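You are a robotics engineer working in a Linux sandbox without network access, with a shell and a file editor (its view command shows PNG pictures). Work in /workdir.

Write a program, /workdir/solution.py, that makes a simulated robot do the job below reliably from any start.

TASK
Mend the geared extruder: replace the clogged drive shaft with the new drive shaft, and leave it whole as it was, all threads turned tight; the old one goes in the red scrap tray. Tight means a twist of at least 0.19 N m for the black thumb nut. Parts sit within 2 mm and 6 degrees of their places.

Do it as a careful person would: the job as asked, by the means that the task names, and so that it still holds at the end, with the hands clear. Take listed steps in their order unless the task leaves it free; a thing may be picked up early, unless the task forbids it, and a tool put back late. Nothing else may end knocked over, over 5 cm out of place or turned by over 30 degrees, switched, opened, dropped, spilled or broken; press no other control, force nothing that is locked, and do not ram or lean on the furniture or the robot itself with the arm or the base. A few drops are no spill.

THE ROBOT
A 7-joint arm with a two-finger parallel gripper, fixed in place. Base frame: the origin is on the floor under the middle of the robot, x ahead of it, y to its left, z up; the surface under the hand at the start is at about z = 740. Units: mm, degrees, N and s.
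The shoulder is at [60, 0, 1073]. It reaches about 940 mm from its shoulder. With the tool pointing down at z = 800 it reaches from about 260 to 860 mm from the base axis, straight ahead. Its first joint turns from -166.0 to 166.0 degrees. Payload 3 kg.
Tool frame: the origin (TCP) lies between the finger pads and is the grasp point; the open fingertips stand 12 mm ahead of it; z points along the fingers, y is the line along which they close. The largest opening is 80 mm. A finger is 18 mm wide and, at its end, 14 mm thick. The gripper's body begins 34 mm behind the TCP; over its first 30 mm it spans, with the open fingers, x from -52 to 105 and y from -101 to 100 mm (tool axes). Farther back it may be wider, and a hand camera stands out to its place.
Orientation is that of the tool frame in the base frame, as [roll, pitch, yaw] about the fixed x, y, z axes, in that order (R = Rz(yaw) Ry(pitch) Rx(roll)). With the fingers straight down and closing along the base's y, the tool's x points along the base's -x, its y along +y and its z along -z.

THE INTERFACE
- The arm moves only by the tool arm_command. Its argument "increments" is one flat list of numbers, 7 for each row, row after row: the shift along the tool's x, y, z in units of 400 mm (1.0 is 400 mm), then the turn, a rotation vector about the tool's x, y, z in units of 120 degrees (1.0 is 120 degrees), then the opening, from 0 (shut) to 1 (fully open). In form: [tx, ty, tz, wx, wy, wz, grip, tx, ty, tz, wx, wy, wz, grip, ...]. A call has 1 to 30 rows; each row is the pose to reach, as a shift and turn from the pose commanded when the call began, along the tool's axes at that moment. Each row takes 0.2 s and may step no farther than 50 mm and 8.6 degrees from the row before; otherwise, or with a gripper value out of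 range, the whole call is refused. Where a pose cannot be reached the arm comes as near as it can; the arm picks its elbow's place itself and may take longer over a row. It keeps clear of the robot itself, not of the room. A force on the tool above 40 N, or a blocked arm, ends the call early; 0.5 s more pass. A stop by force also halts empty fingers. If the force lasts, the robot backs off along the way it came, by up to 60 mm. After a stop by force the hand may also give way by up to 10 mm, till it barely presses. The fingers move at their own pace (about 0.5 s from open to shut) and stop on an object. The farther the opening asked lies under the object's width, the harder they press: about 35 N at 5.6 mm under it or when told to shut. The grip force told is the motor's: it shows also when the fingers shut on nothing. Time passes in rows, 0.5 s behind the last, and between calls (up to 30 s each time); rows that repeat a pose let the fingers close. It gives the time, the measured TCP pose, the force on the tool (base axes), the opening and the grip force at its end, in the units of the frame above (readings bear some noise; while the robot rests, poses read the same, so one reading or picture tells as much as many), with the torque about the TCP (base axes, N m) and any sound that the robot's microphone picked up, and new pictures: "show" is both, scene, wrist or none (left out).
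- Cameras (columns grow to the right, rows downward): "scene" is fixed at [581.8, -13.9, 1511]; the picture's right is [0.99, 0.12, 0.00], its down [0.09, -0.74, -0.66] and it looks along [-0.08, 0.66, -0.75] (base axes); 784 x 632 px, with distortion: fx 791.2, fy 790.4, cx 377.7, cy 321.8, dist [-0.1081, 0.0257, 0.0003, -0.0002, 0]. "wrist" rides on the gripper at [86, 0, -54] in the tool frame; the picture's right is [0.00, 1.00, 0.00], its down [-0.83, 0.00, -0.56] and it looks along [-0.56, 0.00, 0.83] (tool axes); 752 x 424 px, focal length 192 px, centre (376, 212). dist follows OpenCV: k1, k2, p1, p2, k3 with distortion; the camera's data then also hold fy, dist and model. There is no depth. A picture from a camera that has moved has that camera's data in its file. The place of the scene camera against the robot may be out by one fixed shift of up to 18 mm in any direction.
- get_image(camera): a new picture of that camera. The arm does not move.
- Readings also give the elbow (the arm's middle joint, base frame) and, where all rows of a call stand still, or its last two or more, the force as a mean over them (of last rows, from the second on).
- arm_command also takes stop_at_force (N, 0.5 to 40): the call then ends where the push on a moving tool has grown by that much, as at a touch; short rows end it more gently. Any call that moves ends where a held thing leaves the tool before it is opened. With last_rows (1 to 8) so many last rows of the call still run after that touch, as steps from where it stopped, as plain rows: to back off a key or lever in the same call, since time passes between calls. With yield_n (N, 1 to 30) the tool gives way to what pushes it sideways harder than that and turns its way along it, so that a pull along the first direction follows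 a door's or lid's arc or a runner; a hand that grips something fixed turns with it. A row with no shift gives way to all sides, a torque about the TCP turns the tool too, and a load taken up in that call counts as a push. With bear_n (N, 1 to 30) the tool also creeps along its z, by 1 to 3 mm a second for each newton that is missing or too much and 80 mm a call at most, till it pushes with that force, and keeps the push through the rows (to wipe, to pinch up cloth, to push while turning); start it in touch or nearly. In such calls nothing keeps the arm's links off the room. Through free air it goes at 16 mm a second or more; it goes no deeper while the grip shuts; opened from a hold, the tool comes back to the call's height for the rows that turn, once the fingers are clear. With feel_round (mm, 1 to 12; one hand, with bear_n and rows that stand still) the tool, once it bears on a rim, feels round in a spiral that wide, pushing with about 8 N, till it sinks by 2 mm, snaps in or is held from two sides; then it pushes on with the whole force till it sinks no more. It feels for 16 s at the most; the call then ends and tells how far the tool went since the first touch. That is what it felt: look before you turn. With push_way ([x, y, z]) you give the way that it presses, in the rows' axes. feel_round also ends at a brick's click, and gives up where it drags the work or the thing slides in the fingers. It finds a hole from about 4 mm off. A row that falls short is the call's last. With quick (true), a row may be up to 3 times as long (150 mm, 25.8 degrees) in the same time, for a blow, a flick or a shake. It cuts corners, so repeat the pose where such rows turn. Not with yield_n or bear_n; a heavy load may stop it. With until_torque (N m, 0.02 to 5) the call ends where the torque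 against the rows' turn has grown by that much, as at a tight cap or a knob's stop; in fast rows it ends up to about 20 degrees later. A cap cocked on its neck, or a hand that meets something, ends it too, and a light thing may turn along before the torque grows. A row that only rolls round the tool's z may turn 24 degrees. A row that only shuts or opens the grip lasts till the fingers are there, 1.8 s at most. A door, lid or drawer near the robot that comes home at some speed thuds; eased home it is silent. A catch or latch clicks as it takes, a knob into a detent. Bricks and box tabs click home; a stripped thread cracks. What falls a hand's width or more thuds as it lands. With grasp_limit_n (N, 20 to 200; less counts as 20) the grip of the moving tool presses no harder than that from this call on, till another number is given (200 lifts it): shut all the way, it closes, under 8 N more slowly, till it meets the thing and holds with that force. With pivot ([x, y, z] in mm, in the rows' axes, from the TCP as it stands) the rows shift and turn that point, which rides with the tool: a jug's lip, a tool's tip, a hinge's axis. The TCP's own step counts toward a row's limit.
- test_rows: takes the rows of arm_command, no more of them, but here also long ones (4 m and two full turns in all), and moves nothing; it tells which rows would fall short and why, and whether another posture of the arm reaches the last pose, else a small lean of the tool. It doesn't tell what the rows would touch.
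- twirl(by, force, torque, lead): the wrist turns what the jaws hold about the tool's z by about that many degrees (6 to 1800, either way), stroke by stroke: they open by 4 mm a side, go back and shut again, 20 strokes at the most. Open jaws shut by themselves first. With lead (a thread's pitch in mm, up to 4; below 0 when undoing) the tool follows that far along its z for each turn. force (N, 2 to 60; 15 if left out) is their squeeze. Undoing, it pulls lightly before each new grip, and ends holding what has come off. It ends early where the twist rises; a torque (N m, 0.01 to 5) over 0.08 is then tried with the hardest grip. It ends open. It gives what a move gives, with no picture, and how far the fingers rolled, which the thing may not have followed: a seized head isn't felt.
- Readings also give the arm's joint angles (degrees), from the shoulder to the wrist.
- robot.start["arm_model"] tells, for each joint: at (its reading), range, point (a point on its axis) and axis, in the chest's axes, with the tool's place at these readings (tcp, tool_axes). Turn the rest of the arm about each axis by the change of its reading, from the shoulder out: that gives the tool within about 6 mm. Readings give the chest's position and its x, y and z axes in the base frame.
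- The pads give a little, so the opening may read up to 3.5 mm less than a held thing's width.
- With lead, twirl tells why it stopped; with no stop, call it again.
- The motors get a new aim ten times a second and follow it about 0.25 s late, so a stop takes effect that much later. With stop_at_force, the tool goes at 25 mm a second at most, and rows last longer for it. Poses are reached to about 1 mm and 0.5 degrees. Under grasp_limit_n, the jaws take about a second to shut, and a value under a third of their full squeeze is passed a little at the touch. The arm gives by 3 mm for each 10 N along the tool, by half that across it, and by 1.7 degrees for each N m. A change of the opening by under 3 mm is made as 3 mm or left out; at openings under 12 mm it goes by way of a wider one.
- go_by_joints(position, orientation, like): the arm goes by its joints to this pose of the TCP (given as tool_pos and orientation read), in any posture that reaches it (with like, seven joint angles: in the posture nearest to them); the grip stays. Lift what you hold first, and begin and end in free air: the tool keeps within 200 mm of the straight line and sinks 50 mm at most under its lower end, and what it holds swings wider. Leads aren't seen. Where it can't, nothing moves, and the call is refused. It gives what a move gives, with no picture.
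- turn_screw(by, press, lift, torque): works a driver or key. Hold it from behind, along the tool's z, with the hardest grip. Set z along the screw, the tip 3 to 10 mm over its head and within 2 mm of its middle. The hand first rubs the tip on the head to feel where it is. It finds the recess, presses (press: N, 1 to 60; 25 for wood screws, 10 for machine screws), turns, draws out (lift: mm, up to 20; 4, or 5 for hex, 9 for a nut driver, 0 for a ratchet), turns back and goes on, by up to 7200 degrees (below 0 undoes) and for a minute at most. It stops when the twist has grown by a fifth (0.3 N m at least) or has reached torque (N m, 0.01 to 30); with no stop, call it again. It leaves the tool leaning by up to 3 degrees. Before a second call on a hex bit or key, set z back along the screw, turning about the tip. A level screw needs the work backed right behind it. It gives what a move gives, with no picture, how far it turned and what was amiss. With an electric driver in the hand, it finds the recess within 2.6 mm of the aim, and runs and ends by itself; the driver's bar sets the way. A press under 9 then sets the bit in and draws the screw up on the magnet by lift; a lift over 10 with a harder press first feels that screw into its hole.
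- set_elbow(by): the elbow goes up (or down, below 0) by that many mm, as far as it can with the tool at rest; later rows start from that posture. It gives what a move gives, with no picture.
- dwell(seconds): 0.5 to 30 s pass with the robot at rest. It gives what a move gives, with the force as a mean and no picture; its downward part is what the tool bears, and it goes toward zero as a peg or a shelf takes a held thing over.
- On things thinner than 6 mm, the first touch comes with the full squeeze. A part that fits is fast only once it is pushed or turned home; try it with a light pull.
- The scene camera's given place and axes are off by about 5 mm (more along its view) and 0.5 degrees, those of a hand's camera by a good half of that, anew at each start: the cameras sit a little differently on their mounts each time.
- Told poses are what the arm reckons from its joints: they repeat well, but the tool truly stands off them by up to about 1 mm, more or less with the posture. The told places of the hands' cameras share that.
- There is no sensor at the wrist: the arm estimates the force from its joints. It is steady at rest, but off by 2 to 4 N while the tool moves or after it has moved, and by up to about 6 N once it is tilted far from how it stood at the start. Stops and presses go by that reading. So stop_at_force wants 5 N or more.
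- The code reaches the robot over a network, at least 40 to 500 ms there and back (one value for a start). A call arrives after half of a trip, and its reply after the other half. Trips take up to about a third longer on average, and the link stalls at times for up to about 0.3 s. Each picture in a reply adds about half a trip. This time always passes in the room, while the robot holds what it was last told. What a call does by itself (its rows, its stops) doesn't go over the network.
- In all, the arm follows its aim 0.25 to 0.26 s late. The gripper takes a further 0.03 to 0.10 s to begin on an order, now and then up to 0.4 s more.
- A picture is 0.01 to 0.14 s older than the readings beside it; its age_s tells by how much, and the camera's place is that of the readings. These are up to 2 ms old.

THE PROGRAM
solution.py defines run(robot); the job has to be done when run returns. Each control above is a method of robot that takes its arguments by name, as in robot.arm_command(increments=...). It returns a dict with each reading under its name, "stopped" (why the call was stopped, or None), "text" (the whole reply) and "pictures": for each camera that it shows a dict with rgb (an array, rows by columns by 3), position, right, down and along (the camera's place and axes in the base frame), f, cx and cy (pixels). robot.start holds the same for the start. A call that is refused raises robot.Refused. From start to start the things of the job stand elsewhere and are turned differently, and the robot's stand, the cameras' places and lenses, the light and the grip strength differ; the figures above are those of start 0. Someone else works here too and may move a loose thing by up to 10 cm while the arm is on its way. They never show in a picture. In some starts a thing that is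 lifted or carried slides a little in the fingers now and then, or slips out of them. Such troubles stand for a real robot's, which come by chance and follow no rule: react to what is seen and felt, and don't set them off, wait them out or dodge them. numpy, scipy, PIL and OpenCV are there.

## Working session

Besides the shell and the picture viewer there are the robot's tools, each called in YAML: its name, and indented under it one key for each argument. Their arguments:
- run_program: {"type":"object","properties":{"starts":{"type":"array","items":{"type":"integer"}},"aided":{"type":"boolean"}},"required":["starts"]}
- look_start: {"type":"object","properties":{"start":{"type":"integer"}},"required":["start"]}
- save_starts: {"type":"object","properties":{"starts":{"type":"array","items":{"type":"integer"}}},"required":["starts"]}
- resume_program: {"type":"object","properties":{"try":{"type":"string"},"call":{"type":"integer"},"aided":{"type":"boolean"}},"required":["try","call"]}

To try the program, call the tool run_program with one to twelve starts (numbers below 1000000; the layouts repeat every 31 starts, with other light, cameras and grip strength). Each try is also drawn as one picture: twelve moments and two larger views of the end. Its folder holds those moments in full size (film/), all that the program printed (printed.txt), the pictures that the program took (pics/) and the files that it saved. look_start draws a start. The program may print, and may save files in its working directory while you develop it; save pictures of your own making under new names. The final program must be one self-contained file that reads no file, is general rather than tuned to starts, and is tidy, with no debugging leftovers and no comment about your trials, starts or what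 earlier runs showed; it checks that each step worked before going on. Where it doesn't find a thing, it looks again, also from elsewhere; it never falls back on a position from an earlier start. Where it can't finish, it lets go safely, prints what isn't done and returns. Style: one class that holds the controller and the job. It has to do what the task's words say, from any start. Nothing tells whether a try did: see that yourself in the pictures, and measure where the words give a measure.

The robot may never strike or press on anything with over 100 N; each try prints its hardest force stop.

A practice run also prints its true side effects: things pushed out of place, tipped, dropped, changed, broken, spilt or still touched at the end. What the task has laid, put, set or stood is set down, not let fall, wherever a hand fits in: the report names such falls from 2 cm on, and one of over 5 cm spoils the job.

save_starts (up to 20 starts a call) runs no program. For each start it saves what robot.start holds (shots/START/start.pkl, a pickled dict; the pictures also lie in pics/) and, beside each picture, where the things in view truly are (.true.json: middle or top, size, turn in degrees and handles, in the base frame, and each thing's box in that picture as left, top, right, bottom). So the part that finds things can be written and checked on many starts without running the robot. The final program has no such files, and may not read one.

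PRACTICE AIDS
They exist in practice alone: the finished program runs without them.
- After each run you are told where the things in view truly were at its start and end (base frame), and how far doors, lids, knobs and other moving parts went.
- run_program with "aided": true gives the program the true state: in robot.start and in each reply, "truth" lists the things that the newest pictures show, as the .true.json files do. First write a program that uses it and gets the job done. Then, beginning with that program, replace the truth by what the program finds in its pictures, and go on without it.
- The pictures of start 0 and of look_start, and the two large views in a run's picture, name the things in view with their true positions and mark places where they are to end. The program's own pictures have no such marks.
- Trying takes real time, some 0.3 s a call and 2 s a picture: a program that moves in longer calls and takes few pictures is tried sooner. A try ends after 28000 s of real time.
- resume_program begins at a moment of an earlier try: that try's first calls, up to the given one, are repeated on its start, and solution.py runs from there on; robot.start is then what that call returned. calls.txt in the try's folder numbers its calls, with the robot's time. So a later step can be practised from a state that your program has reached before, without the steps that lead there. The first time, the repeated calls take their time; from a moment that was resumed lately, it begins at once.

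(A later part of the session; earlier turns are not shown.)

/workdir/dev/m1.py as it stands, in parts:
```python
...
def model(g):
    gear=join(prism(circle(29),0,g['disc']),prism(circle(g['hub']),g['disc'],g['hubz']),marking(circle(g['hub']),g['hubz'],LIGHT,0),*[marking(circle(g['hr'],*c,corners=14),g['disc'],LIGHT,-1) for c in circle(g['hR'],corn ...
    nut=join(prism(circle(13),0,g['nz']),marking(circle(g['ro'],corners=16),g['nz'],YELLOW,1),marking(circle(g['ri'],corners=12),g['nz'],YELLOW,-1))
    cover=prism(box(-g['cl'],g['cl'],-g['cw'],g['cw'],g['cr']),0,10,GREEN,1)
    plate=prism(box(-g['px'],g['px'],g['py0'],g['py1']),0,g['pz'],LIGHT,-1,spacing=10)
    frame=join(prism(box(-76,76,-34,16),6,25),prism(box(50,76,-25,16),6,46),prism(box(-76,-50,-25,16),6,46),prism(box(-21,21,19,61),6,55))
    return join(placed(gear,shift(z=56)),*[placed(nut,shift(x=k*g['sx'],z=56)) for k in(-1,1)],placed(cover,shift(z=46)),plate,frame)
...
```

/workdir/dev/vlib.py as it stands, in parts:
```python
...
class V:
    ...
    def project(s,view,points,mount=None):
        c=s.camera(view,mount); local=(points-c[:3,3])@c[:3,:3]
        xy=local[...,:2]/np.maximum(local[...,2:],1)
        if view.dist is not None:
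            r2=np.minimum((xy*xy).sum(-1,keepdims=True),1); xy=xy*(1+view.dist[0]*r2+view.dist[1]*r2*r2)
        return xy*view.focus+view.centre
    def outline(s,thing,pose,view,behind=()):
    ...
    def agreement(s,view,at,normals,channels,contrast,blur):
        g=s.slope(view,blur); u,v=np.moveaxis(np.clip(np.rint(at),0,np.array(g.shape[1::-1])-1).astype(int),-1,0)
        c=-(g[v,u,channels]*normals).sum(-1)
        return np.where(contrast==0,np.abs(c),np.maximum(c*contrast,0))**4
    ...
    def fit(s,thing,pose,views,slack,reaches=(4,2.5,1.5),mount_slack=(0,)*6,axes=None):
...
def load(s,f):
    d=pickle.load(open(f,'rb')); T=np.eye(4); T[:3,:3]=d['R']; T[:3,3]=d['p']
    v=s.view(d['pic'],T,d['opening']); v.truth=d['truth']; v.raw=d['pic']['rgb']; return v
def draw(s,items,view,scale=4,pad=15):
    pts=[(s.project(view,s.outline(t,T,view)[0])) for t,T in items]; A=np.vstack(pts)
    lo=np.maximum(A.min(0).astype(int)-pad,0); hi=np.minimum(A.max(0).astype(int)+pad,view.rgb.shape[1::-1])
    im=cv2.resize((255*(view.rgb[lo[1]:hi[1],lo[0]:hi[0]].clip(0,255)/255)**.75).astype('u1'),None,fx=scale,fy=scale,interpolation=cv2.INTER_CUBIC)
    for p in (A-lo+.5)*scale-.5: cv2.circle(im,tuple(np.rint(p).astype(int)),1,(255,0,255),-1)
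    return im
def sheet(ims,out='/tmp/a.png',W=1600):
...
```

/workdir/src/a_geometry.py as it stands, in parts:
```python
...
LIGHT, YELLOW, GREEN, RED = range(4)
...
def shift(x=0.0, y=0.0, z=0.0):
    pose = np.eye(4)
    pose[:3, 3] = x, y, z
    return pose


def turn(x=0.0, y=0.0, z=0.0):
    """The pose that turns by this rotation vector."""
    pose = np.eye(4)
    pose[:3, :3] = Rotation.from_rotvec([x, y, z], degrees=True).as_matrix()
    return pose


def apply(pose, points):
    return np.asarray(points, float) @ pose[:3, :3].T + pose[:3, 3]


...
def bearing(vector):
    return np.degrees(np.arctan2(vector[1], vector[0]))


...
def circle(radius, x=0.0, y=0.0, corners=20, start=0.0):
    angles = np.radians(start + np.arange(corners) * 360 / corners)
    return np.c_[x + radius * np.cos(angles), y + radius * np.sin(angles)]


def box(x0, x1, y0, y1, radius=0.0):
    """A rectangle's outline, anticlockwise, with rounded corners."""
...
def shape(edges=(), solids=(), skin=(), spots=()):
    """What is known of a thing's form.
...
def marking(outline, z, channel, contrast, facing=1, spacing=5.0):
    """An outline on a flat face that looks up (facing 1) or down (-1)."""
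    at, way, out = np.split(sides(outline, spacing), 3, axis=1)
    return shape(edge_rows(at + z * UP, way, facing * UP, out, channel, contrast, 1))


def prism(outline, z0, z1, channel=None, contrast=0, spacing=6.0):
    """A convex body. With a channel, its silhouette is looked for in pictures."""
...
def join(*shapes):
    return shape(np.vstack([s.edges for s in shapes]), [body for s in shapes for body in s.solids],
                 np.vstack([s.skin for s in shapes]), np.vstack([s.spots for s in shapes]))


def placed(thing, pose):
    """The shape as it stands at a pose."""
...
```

View /tmp/a.png

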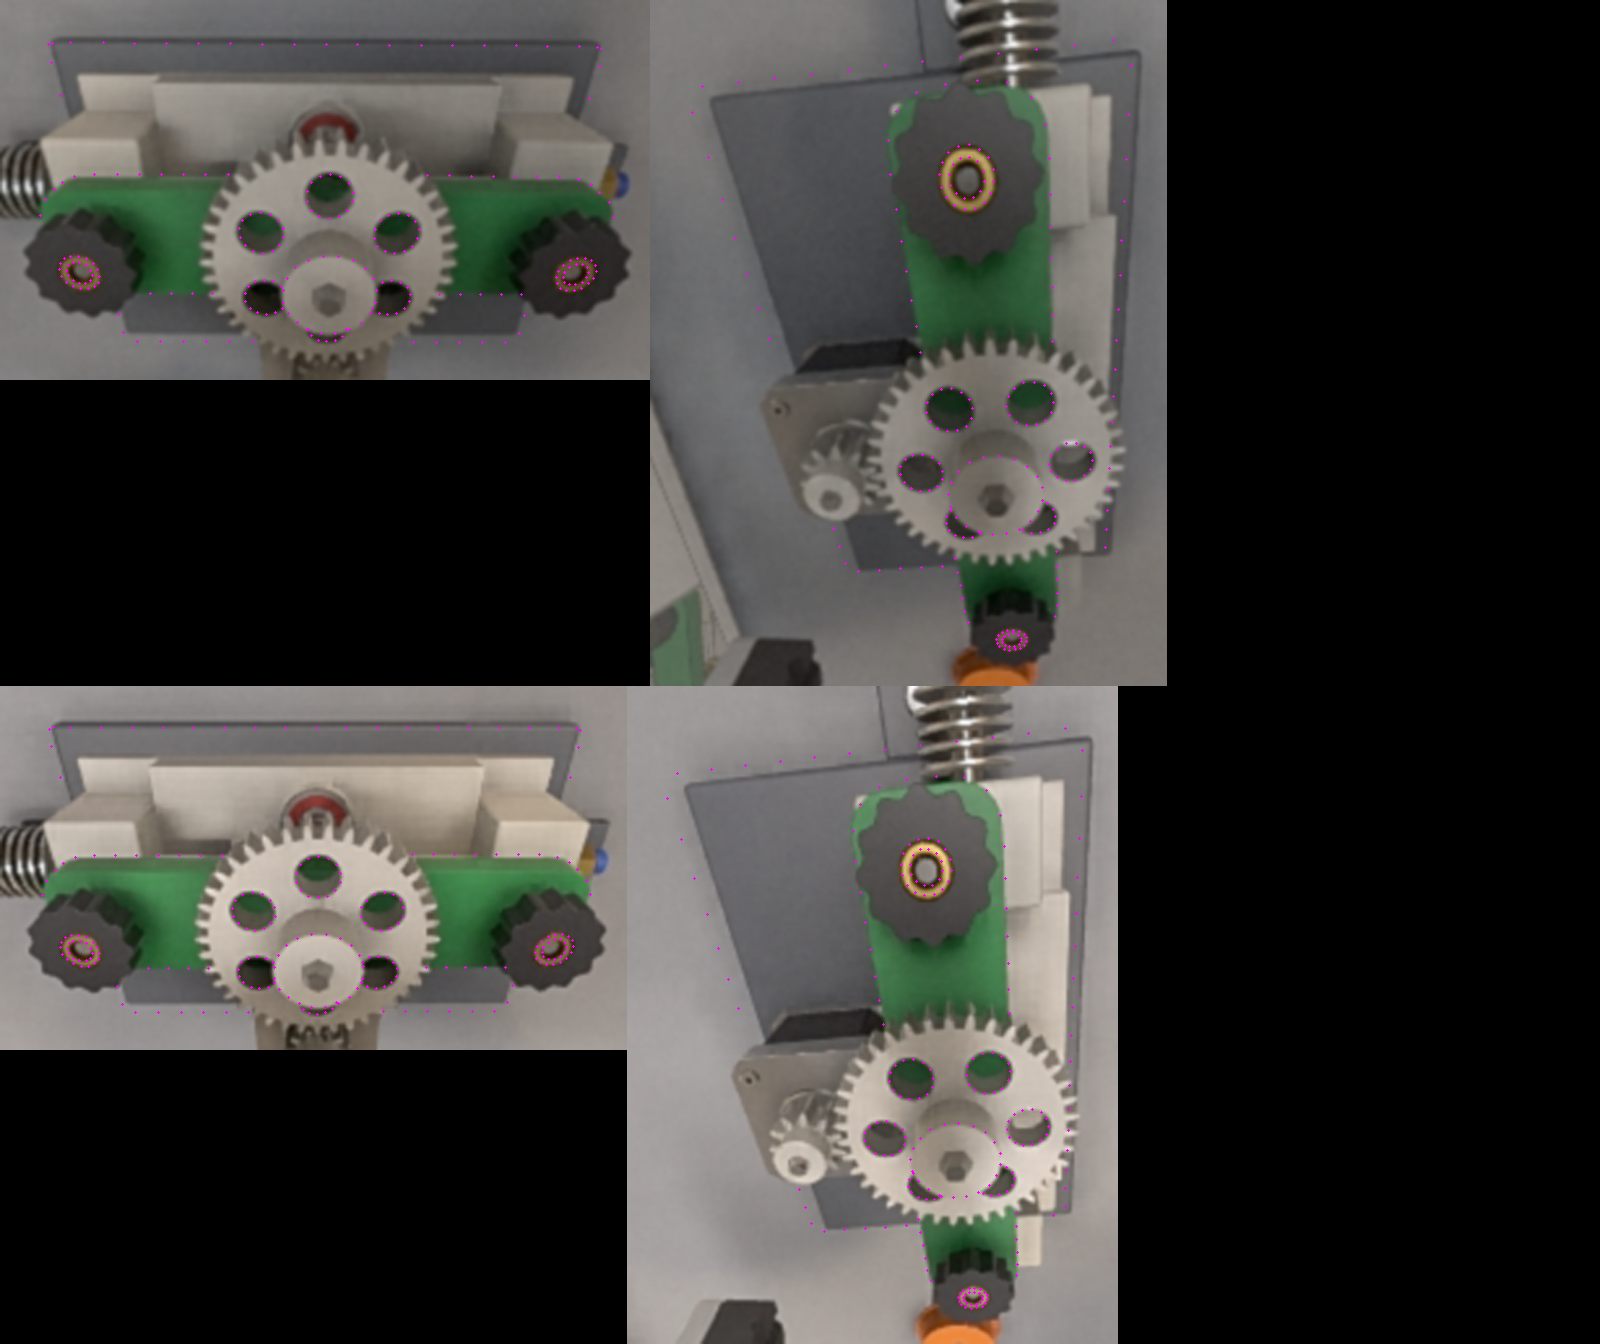

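```bash
cd /workdir/dev; cat > m2.py <<'E'
from vlib import *
import m1
G=dict(m1.G,px=83,py0=-43,py1=69,cz=46,nz0=56)
def pieces(g):
    holes=join(*[marking(circle(g['hr'],*c,corners=14),56+g['disc'],LIGHT,-1) for c in circle(g['hR'],corners=6,start=30)])
    hub=marking(circle(g['hub']),56+g['hubz'],LIGHT,0)
    ro=join(*[marking(circle(g['ro'],k*g['sx'],corners=16),56+g['nz'],YELLOW,1) for k in(-1,1)])
    ri=join(*[marking(circle(g['ri'],k*g['sx'],corners=12),56+g['nz'],YELLOW,-1) for k in(-1,1)])
    cover=prism(box(-g['cl'],g['cl'],-g['cw'],g['cw'],g['cr']),g['cz'],g['nz0'],GREEN,1)
    plate=prism(box(-g['px'],g['px'],g['py0'],g['py1']),0,g['pz'],LIGHT,-1,spacing=10)
    return dict(holes=holes,hub=hub,ro=ro,ri=ri,cover=cover,plate=plate)
USE=dict(hr='holes',hR='holes',disc='holes',hub='hub',hubz='hub',sx='ro',ro='ro',ri='ri',nz='ro',cw='cover',cl='cover',cr='cover',cz='cover',nz0='cover',px='plate',py0='plate',py1='plate',pz='plate')
def strength(s,thing,T,v,occ):
    P,n,ch,con=s.outline(thing,T,v,occ)
    if not len(P): return 0
    at=s.project(v,P)[None]+np.array([-.5,.5])[:,None,None]*n
    from scipy.ndimage import map_coordinates as mc
    pr=np.stack([mc(v.rgb[...,c],[at[...,1],at[...,0]],order=1,mode='nearest') for c in range(3)],-1)
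    return (norm(pr[1]-pr[0],axis=1)*s.agreement(v,at.mean(0),n,ch,con,0.7)).mean()
if __name__=='__main__':
  D=[]
  for st in (0,1,13,16,23):
    s=V(); s.mount=np.zeros(6); d=f'/workdir/runs/017_start{st}'; fr=pickle.load(open(d+'/frame.pkl','rb'))
    vs=[load(s,f'{d}/{n}.pkl') for n in('o1','c0','c1','c2','c3')]
    D.append([s,vs,shift(fr['C'][0],fr['C'][1],740)@turn(z=fr['yaw'])])
  for it in range(4):
    M=m1.model(G); M=join(shape(solids=M.solids),*[shape(p.edges) for p in pieces(G).values()])
    for d in D:
        s,vs,T=d; d[2]=T=s.fit(M,T,vs,(5,5,0,0,0,3),(8,5,3,2,1.5) if it==0 else (3,2,1.5),(3,3,3,.5,.5,.5))
        print(T[:3,3].round(2),bearing(T[:2,0]).round(2),s.mount.round(2),s.rms.round(2),s.score.round(2))
    for k,pc in USE.items():
        w=3 if pc=='plate' or k=='cr' else 0.8
        xs=G[k]+np.linspace(-w,w,13); f=[]
        for x in xs:
            th=shape(pieces({**G,k:x})[pc].edges)
            f.append(sum(strength(s,th,T,v,[b for i,b in enumerate(placed(M,T).solids) if (pc,i) not in(('cover',4),('plate',5)) and not(pc in('holes','hub') and i==0) and not (pc=='hub' and i==1) and not (pc in('ro','ri') and i in(2,3))]) for s,vs,T in D for v in vs[1:]))
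        f=np.array(f); wt=np.maximum(f-(f.max()-.12*np.ptp(f)),0); G[k]=round(float((xs*wt).sum()/wt.sum()),2)
    print(G)
  pickle.dump([(s.mount,T) for s,vs,T in D],open('/tmp/cal.pkl','wb'))
  # teeth
  s,vs,T=D[3]
  a=np.radians(np.arange(0,360,.25))
  for v in vs[1:4]:
    for r in (28,29,30,31,32,33):
      P=apply(T,np.c_[r*np.cos(a),r*np.sin(a),a*0+56+G['disc']]); uv=s.project(v,P)
      pr=cv2.remap(v.rgb,uv[None].astype('f4'),None,cv2.INTER_CUBIC)[0].mean(1); F=np.fft.rfft(pr); k=25+np.abs(F[25:60]).argmax()
      print(r,k,round(abs(F[k])/len(a),1),round(-np.degrees(np.angle(F[k]))/k,2),end=' | ')
    print()
E
time python3 m2.py
```

```text
[559.01 558.37 740.  ] -45.4 [-1.54  1.62  4.18  0.09 -0.19  0.44] 0.38 0.51
[ 487.93 -630.17  740.  ] -134.72 [-3.45 -3.42  1.65  0.07  0.14 -0.33] 0.43 0.52
[ 50.29 639.18 740.  ] -0.16 [-3.92 -2.87  2.65  0.21  0.03  0.15] 0.41 0.51
[ 99.63 689.68 740.  ] -0.19 [ 2.19 -1.21 -1.98  0.73  0.03  0.41] 0.4 0.52
[559.66 558.85 740.  ] -45.04 [-3.56 -1.29  1.36  0.33  0.01 -0.23] 0.47 0.5
{'hr': 5.77, 'hR': 18.96, 'disc': 11.62, 'hub': 10.83, 'hubz': 25.14, 'sx': 60.7, 'ro': 4.91, 'ri': 2.43, 'nz': 14.57, 'cw': 15.37, 'cl': 75.51, 'cr': 9.63, 'px': 83.65, 'py0': -43.5, 'py1': 69.5, 'pz': 6.6, 'cz': 46.57, 'nz0': 55.77}
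[558.95 558.25 740.  ] -45.73 [-1.68  2.12  3.9   0.28 -0.45  0.69] 0.32 0.59
[ 487.86 -630.09  740.  ] -134.53 [-3.49 -3.59  1.22  0.22  0.21 -0.48] 0.29 0.63
[ 50.28 639.06 740.  ] -0.04 [-3.84 -2.88  2.78  0.2   0.03  0.16] 0.31 0.62
[ 99.65 689.58 740.  ] -0.33 [ 2.62 -1.09 -2.42  0.71 -0.04  0.45] 0.3 0.63
[559.62 558.77 740.  ] -44.83 [-3.47 -1.45  1.12  0.37  0.08 -0.38] 0.29 0.61
{'hr': 5.77, 'hR': 19.02, 'disc': 11.54, 'hub': 10.82, 'hubz': 25.14, 'sx': 60.6, 'ro': 4.92, 'ri': 2.04, 'nz': 14.68, 'cw': 15.5, 'cl': 75.46, 'cr': 9.36, 'px': 83.65, 'py0': -43.72, 'py1': 69.26, 'pz': 6.97, 'cz': 47.02, 'nz0': 55.62}
[558.98 558.27 740.  ] -45.74 [-1.69  2.13  3.81  0.29 -0.45  0.69] 0.31 0.62
[ 487.88 -630.1   740.  ] -134.48 [-3.36 -3.68  1.09  0.2   0.25 -0.53] 0.25 0.66
[ 50.25 639.07 740.  ] 0.12 [-3.76 -3.1   2.63  0.2   0.13  0.  ] 0.29 0.65
[ 99.65 689.62 740.  ] -0.33 [ 2.81 -1.05 -2.6   0.69 -0.05  0.45] 0.27 0.66
[559.64 558.8  740.  ] -44.76 [-3.25 -1.36  0.92  0.34  0.05 -0.41] 0.25 0.63
{'hr': 5.78, 'hR': 19.06, 'disc': 11.52, 'hub': 10.83, 'hubz': 25.11, 'sx': 60.67, 'ro': 4.9, 'ri': 2.1, 'nz': 14.78, 'cw': 15.62, 'cl': 75.38, 'cr': 9.13, 'px': 83.65, 'py0': -43.72, 'py1': 69.08, 'pz': 7.3, 'cz': 47.16, 'nz0': 55.54}
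[558.99 558.29 740.  ] -45.71 [-1.54  2.12  3.74  0.25 -0.45  0.67] 0.29 0.63
[ 487.89 -630.11  740.  ] -134.47 [-3.21 -3.69  1.01  0.17  0.25 -0.54] 0.23 0.67
[ 50.26 639.08 740.  ] 0.12 [-3.62 -3.1   2.55  0.17  0.13 -0.01] 0.26 0.65
[ 99.66 689.64 740.  ] -0.31 [ 2.98 -1.03 -2.68  0.64 -0.06  0.42] 0.25 0.67
[559.65 558.81 740.  ] -44.72 [-3.1  -1.39  0.83  0.3   0.07 -0.45] 0.23 0.64
{'hr': 5.79, 'hR': 19.08, 'disc': 11.51, 'hub': 10.85, 'hubz': 25.1, 'sx': 60.74, 'ro': 4.89, 'ri': 2.05, 'nz': 14.8, 'cw': 15.65, 'cl': 75.32, 'cr': 8.9, 'px': 83.65, 'py0': -43.74, 'py1': 68.95, 'pz': 7.48, 'cz': 47.14, 'nz0': 55.47}
28 39 1.5 -2.35 | 29 39 19.6 -2.2 | 30 39 23.7 -2.23 | 31 39 19.3 -2.25 | 32 39 8.0 -2.29 | 33 25 1.5 -2.84 | 
28 39 1.9 -2.35 | 29 39 22.1 -2.37 | 30 39 27.2 -2.38 | 31 39 22.0 -2.39 | 32 39 9.4 -2.37 | 33 43 3.5 3.98 | 
28 39 1.7 -2.18 | 29 39 16.4 -2.23 | 30 39 19.6 -2.23 | 31 39 14.9 -2.12 | 32 39 5.1 -2.05 | 33 43 3.2 -0.3 | 
real	0m26.493s
user	0m26.982s
sys	0m0.709s
```

```bash
cd /workdir/dev; python3 - <<'E'
import json
for t in json.load(open('/workdir/shots/0/pics/000_scene.true.json'))['things']: print({k:v for k,v in t.items() if k not in('box',)})
E
sed -i "s/^G=dict(m1.G.*/G={'hr': 5.85, 'hR': 19.3, 'disc': 11.6, 'hub': 11, 'hubz': 25.1, 'sx': 61.5, 'ro': 4.95, 'ri': 3.2, 'nz': 15, 'cw': 16, 'cl': 76, 'cr': 9, 'px': 84.5, 'py0': -44.2, 'py1': 69.7, 'pz': 7, 'cz': 46.5, 'nz0': 56}/; s/sx='ro',ro='ro',ri='ri',/ro='ro',/; s/for it in range(4)/for it in range(6)/; s/^        print(T\[/        if it==5: print(T[/" m2.py; python3 m2.py | cut -c1-330 | head -11
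```

```text
{'name': 'idler bearing', 'centre': [543.0, 543.0, 775.0], 'size': [22.0, 22.0, 7.0], 'yaw': -45.0, 'tilt': 0, 'foot_top_z': [771.0, 778.0]}
{'name': 'new drive shaft', 'centre': [370.0, 605.0, 775.0], 'size': [18.0, 18.0, 69.0], 'yaw': -26.0, 'tilt': 0, 'foot_top_z': [740.0, 809.0]}
{'name': 'green bearing cover', 'centre': [559.0, 559.0, 791.0], 'size': [152.0, 32.0, 10.0], 'yaw': -45.0, 'tilt': 0, 'foot_top_z': [786.0, 796.0]}
{'name': 'small white gear', 'centre': [587.0, 587.0, 807.0], 'size': [20.0, 20.0, 19.0], 'yaw': 45.0, 'tilt': 0, 'foot_top_z': [797.0, 816.0]}
{'name': 'big white gear', 'centre': [559.0, 559.0, 808.0], 'size': [65.0, 65.0, 25.0], 'yaw': -45.0, 'tilt': 0, 'foot_top_z': [796.0, 821.0]}
{'name': 'black thumb nut', 'centre': [515.0, 602.0, 803.0], 'size': [27.0, 27.0, 15.0], 'yaw': -45.0, 'tilt': 0, 'foot_top_z': [796.0, 811.0]}
{'name': 'black thumb nut', 'centre': [602.0, 515.0, 803.0], 'size': [27.0, 27.0, 15.0], 'yaw': -45.0, 'tilt': 0, 'foot_top_z': [796.0, 811.0]}
{'name': 'clogged drive shaft', 'centre': [559.0, 559.0, 790.0], 'size': [18.0, 18.0, 69.0], 'yaw': -45.0, 'tilt': 0, 'foot_top_z': [756.0, 825.0]}
{'name': 'red scrap tray', 'top': [714.0, 424.0, 744.0], 'size': [72.0, 112.0], 'yaw': -45.0}
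{'name': 'orange shaft holder', 'centre': [449.0, 689.0, 747.0], 'size': [48.0, 48.0, 15.0], 'yaw': -45.0, 'tilt': 0, 'foot_top_z': [740.0, 755.0]}
{'hr': 5.86, 'hR': 19.35, 'disc': 11.55, 'hub': 11.01, 'hubz': 25.11, 'sx': 61.5, 'ro': 4.94, 'ri': 3.2, 'nz': 14.9, 'cw': 15.75, 'cl': 76.1, 'cr': 8.77, 'px': 84.5, 'py0': -44.32, 'py1': 69.7, 'pz': 7.2, 'cz': 46.81, 'nz0': 55.71}
{'hr': 5.86, 'hR': 19.35, 'disc': 11.5, 'hub': 11.01, 'hubz': 25.09, 'sx': 61.5, 'ro': 4.97, 'ri': 3.2, 'nz': 14.8, 'cw': 15.8, 'cl': 76.05, 'cr': 8.8, 'px': 84.5, 'py0': -44.32, 'py1': 69.54, 'pz': 7.33, 'cz': 46.85, 'nz0': 55.63}
{'hr': 5.86, 'hR': 19.35, 'disc': 11.45, 'hub': 11.01, 'hubz': 25.04, 'sx': 61.5, 'ro': 4.98, 'ri': 3.2, 'nz': 14.75, 'cw': 15.83, 'cl': 76.04, 'cr': 8.83, 'px': 84.5, 'py0': -44.32, 'py1': 69.43, 'pz': 7.36, 'cz': 46.85, 'nz0': 55.63}
{'hr': 5.86, 'hR': 19.35, 'disc': 11.4, 'hub': 11.01, 'hubz': 25.0, 'sx': 61.5, 'ro': 4.98, 'ri': 3.2, 'nz': 14.72, 'cw': 15.85, 'cl': 76.05, 'cr': 8.91, 'px': 84.5, 'py0': -44.32, 'py1': 69.4, 'pz': 7.36, 'cz': 46.81, 'nz0': 55.47}
{'hr': 5.86, 'hR': 19.35, 'disc': 11.35, 'hub': 11.01, 'hubz': 24.93, 'sx': 61.5, 'ro': 4.98, 'ri': 3.2, 'nz': 14.66, 'cw': 15.87, 'cl': 76.07, 'cr': 8.96, 'px': 84.5, 'py0': -44.32, 'py1': 69.4, 'pz': 7.31, 'cz': 46.79, 'nz0': 55.32}
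[559.01 558.31 740.  ] -45.76 [-0.33  2.2   2.77  0.1  -0.47  0.69] 0.25 0.62
[ 487.93 -630.19  740.  ] -134.56 [-2.01 -3.66  0.03  0.    0.21 -0.47] 0.18 0.65
[ 50.27 639.14 740.  ] 0.04 [-2.46 -3.03  1.6   0.02  0.08  0.06] 0.21 0.64
[ 99.66 689.68 740.  ] -0.29 [ 4.25 -1.1  -3.74  0.49 -0.04  0.4 ] 0.16 0.67
[559.68 558.85 740.  ] -44.77 [-2.06 -1.43 -0.24  0.19  0.07 -0.43] 0.17 0.63
{'hr': 5.86, 'hR': 19.36, 'disc': 11.3, 'hub': 11.01, 'hubz': 24.9, 'sx': 61.5, 'ro': 4.98, 'ri': 3.2, 'nz': 14.63, 'cw': 15.89, 'cl': 76.09, 'cr': 9.06, 'px': 84.5, 'py0': -44.32, 'py1': 69.4, 'pz': 7.27, 'cz': 46.78, 'nz0': 55.18}
```

```bash
cd /workdir/dev; cat > m3.py <<'E'
from vlib import *
cal=pickle.load(open('/tmp/cal.pkl','rb')); ims=[]
def shaft(g):
    return join(prism(circle(9,corners=24),g['h0'],g['h1'],YELLOW,1,spacing=3),prism(circle(g['tip'],corners=12),0,g['h0'],LIGHT,0,spacing=3),prism(circle(4,corners=12),g['h1'],g['x0'],LIGHT,0,spacing=3),prism(circle(4.04,corners=6,start=30),g['x0'],69,LIGHT,0,spacing=3))
g=dict(h0=9,h1=27,tip=4,x0=42)
tray=prism(box(-40,40,-60,60,8),0,28,RED,1)
for st,(m,T) in zip((0,1,13,16,23),cal):
    s=V(); s.mount=m; d=f'/workdir/runs/017_start{st}'; fr=pickle.load(open(d+'/frame.pkl','rb'))
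    n=[t for t in fr['truth'] if 'new' in t['name']][0]; P=shift(*n['centre'][:2],740)@turn(z=n['yaw'])
    vs=[load(s,f'{d}/{n}.pkl') for n in(('n0','n1','f0') if st in(16,0) else ('n0','n1'))]
    P2=s.fit(shaft(g),P,vs,(3,3,0,0,0,0)); print(n['centre'],P2[:3,3].round(2),s.score)
    if st!=23: ims+=[draw(s,[(shaft(g),P2)],v,5,8) for v in vs]
    n=[t for t in fr['truth'] if 'tray' in t['name']][0]; P=shift(*n['top'][:2],740)@turn(z=n['yaw'])
    vs=[load(s,f'{d}/{n}.pkl') for n in('o1','c0','c2')]
    if st==16: ims+=[draw(s,[(tray,P)],v,2.5,8) for v in vs]
sheet(ims)
E
python3 m3.py
```

```text
[370.0, 605.0, 775.0] [373.28 606.6  740.  ] 0.41333686601999126
[353.0, -661.0, 775.0] [ 354.42 -663.54  740.  ] 0.4665339174513504
[56.0, 803.0, 775.0] [ 55.58 803.59 740.  ] 0.4632147743066638
[-130.0, 637.0, 775.0] [-130.08  638.2   740.  ] 0.5261642017703891
[661.0, 583.0, 775.0] [662.69 583.79 740.  ] 0.47904256662831685
```

View /tmp/a.png

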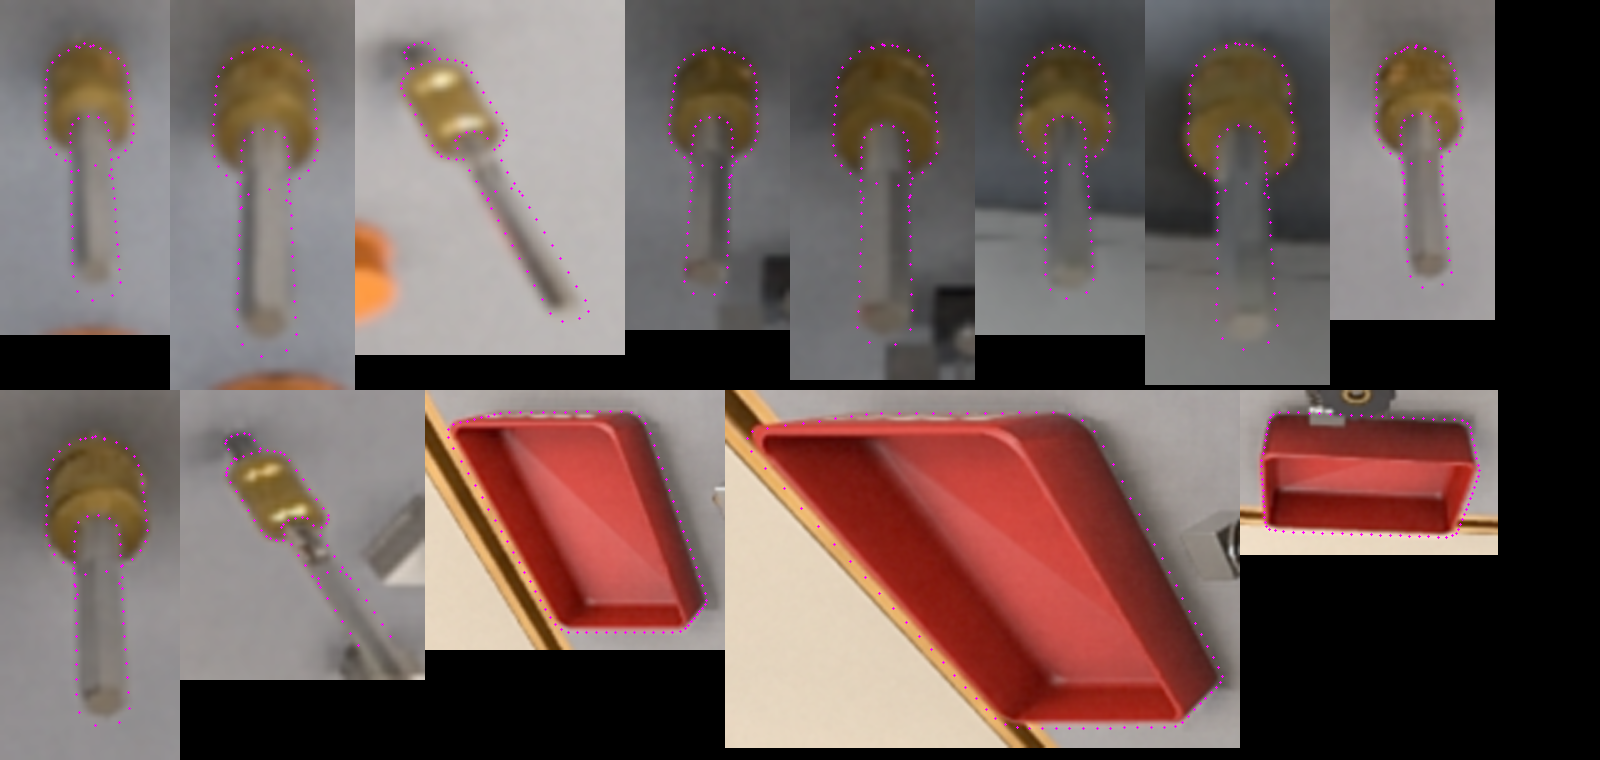

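```bash
cd /workdir/dev; cat > m4.py <<'E'
from vlib import *
import m1,m2
G={'hr': 5.86, 'hR': 19.35, 'disc': 11.4, 'hub': 11.0, 'hubz': 25, 'sx': 61.5, 'ro': 5, 'ri': 3.2, 'nz': 14.8, 'cw': 15.9, 'cl': 76, 'cr': 9, 'px': 84.5, 'py0': -44.3, 'py1': 69.4, 'pz': 7.4, 'cz': 46.8, 'nz0': 55.4}
M=m1.model(G); M=join(shape(solids=M.solids),*[shape(p.edges) for p in m2.pieces(G).values()])
def parts(g):
    return dict(hob=prism(circle(g['hob'],corners=24),g['h0'],g['h1'],YELLOW,1,spacing=3),tip=prism(circle(g['tip'],corners=12),0,g['h0'],LIGHT,0,spacing=3),rod=prism(circle(g['rod'],corners=12),g['h1'],g['top'],LIGHT,0,spacing=3),
     tray=prism(box(-g['tx'],g['tx'],-g['ty'],g['ty'],g['tr']),0,g['tz'],RED,1))
g=dict(h0=10,h1=28,tip=4,hob=9,rod=3.8,top=68,tx=39,ty=59,tz=27,tr=8)
USE=dict(h0='hob',h1='hob',hob='hob',tip='tip',rod='rod',top='rod',tx='tray',ty='tray',tz='tray',tr='tray')
D=[];cal={}
for st in (0,1,13,16,23):
    s=V(); s.mount=np.zeros(6); d=f'/workdir/runs/017_start{st}'; fr=pickle.load(open(d+'/frame.pkl','rb'))
    vs={n:load(s,f'{d}/{n}.pkl') for n in('o0','o1','c0','c1','c2','c3','n0','n1','f0')}
    T=shift(fr['C'][0],fr['C'][1],740)@turn(z=fr['yaw'])
    T=s.fit(M,T,[vs[n] for n in('o1','c0','c1','c2','c3')],(5,5,0,0,0,3),(8,5,3,2,1.5),(3,3,3,.5,.5,.5))
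    print(T[:3,3].round(2),bearing(T[:2,0]).round(2),s.mount.round(2),s.rms.round(2),s.score.round(2))
    T=s.fit(M,T,[vs[n] for n in('o0','o1','c0','c1','c2','c3','n0')],(5,5,0,0,0,3),(3,2,1.5),(3,3,3,.5,.5,.5))
    print(T[:3,3].round(2),bearing(T[:2,0]).round(2),s.mount.round(2),s.rms.round(2),s.score.round(2)); cal[st]=(s.mount,T)
    n=[t for t in fr['truth'] if 'new' in t['name']][0]; P=shift(*n['centre'][:2],740)
    n=[t for t in fr['truth'] if 'tray' in t['name']][0]; Q=shift(*n['top'][:2],740)@turn(z=n['yaw'])
    sv=[vs[n] for n in {0:('o0','o1','c0','c1','n0','n1','f0'),1:('o0','o1','c0','c2','n0','n1'),13:('n0','n1','c1','c2'),16:('o0','o1','c0','c1','n0','n1','f0'),23:('n0','c2','c1')}[st]]
    D.append([s,sv,P,[vs[n] for n in('o0','o1','c0','c3')],Q,P.copy(),Q.copy()])
pickle.dump(cal,open('/workdir/dev/cal.pkl','wb'))
for it in range(4):
    p=parts(g); sh=join(p['hob'],p['tip'],p['rod'])
    for k,pc in USE.items():
        w=2 if k not in('hob','tip','rod') else .6
        xs=g[k]+np.linspace(-w,w,17); f=[]
        for x in xs:
            pp=parts({**g,k:x}); th=shape(pp[pc].edges,[b for kk,q in pp.items() if kk not in(pc,'tray') and pc!='tray' for b in q.solids])
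            f.append(sum(m2.strength(d[0],th,d[4 if pc=='tray' else 2],v,[]) for d in D for v in d[3 if pc=='tray' else 1]))
        f=np.array(f); wt=np.maximum(f-(f.max()-.12*np.ptp(f)),0); g[k]=round(float((xs*wt).sum()/wt.sum()),2)
    print(g); p=parts(g); sh=join(p['hob'],p['tip'],p['rod'])
    for d in D:
        d[2]=d[0].fit(sh,d[2],d[1],(3,3,0,0,0,0)); a=d[0].score; d[4]=d[0].fit(p['tray'],d[4],d[3],(3,3,0,0,0,3))
        if it==3: print((d[2]-d[5])[:3,3].round(2),a.round(2),(d[4]-d[6])[:3,3].round(2),d[0].score.round(2))
sheet([draw(d[0],[(sh,d[2])],v,5,8) for d in (D[0],D[3]) for v in d[1][2:]])
E
python3 m4.py
```

```text
[559.02 558.32 740.  ] -45.73 [-0.32  2.19  2.7   0.09 -0.46  0.67] 0.24 0.62
[559.   558.35 740.  ] -45.07 [-0.2   1.69  2.64  0.07 -0.2   0.09] 0.29 0.59
[ 487.93 -630.19  740.  ] -134.55 [-2.   -3.67 -0.03  0.    0.21 -0.47] 0.18 0.65
[ 487.9  -630.24  740.  ] -134.99 [-1.76 -3.32 -0.09 -0.07  0.03 -0.08] 0.2 0.63
[ 50.26 639.14 740.  ] 0.05 [-2.41 -3.    1.52  0.    0.07  0.05] 0.21 0.64
[ 50.26 639.15 740.  ] -0.02 [-2.21 -2.88  1.48 -0.06  0.01  0.1 ] 0.23 0.53
[ 99.66 689.68 740.  ] -0.26 [ 4.25 -1.16 -3.8   0.48 -0.02  0.38] 0.17 0.66
[ 99.65 689.7  740.  ] -0.01 [ 4.6  -1.12 -3.9   0.38 -0.01  0.14] 0.19 0.64
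[559.68 558.85 740.  ] -44.79 [-2.04 -1.41 -0.31  0.19  0.07 -0.41] 0.17 0.64
[559.73 558.8  740.  ] -45.12 [-1.85 -1.08 -0.38  0.14 -0.09 -0.13] 0.21 0.62
{'h0': 11.38, 'h1': 27.03, 'tip': 3.65, 'hob': 8.73, 'rod': 3.78, 'top': 67.17, 'tx': 39.67, 'ty': 58.88, 'tz': 27.1, 'tr': 6.99}Traceback (most recent call last):
  File "/workdir/dev/m4.py", line 35, in <module>
    d[2]=d[0].fit(sh,d[2],d[1],(3,3,0,0,0,0)); a=d[0].score; d[4]=d[0].fit(p['tray'],d[4],d[3],(3,3,0,0,0,3))
         ~~~~~~~~^^^^^^^^^^^^^^^^^^^^^^^^^^^^
  File "/workdir/dev/vlib.py", line 69, in fit
    found=[(v,*s.matches(thing,pose,v,reach)) for v in views]
               ~~~~~~~~~^^^^^^^^^^^^^^^^^^^^
  File "/workdir/dev/vlib.py", line 53, in matches
    prof=cv2.remap(view.rgb,at.astype(np.float32),None,cv2.INTER_CUBIC,borderMode=cv2.BORDER_REPLICATE)
cv2.error: OpenCV(4.12.0) /io/opencv/modules/imgproc/src/imgwarp.cpp:1703: error: (-215:Assertion failed) !_map1.empty() in function 'remap'
```

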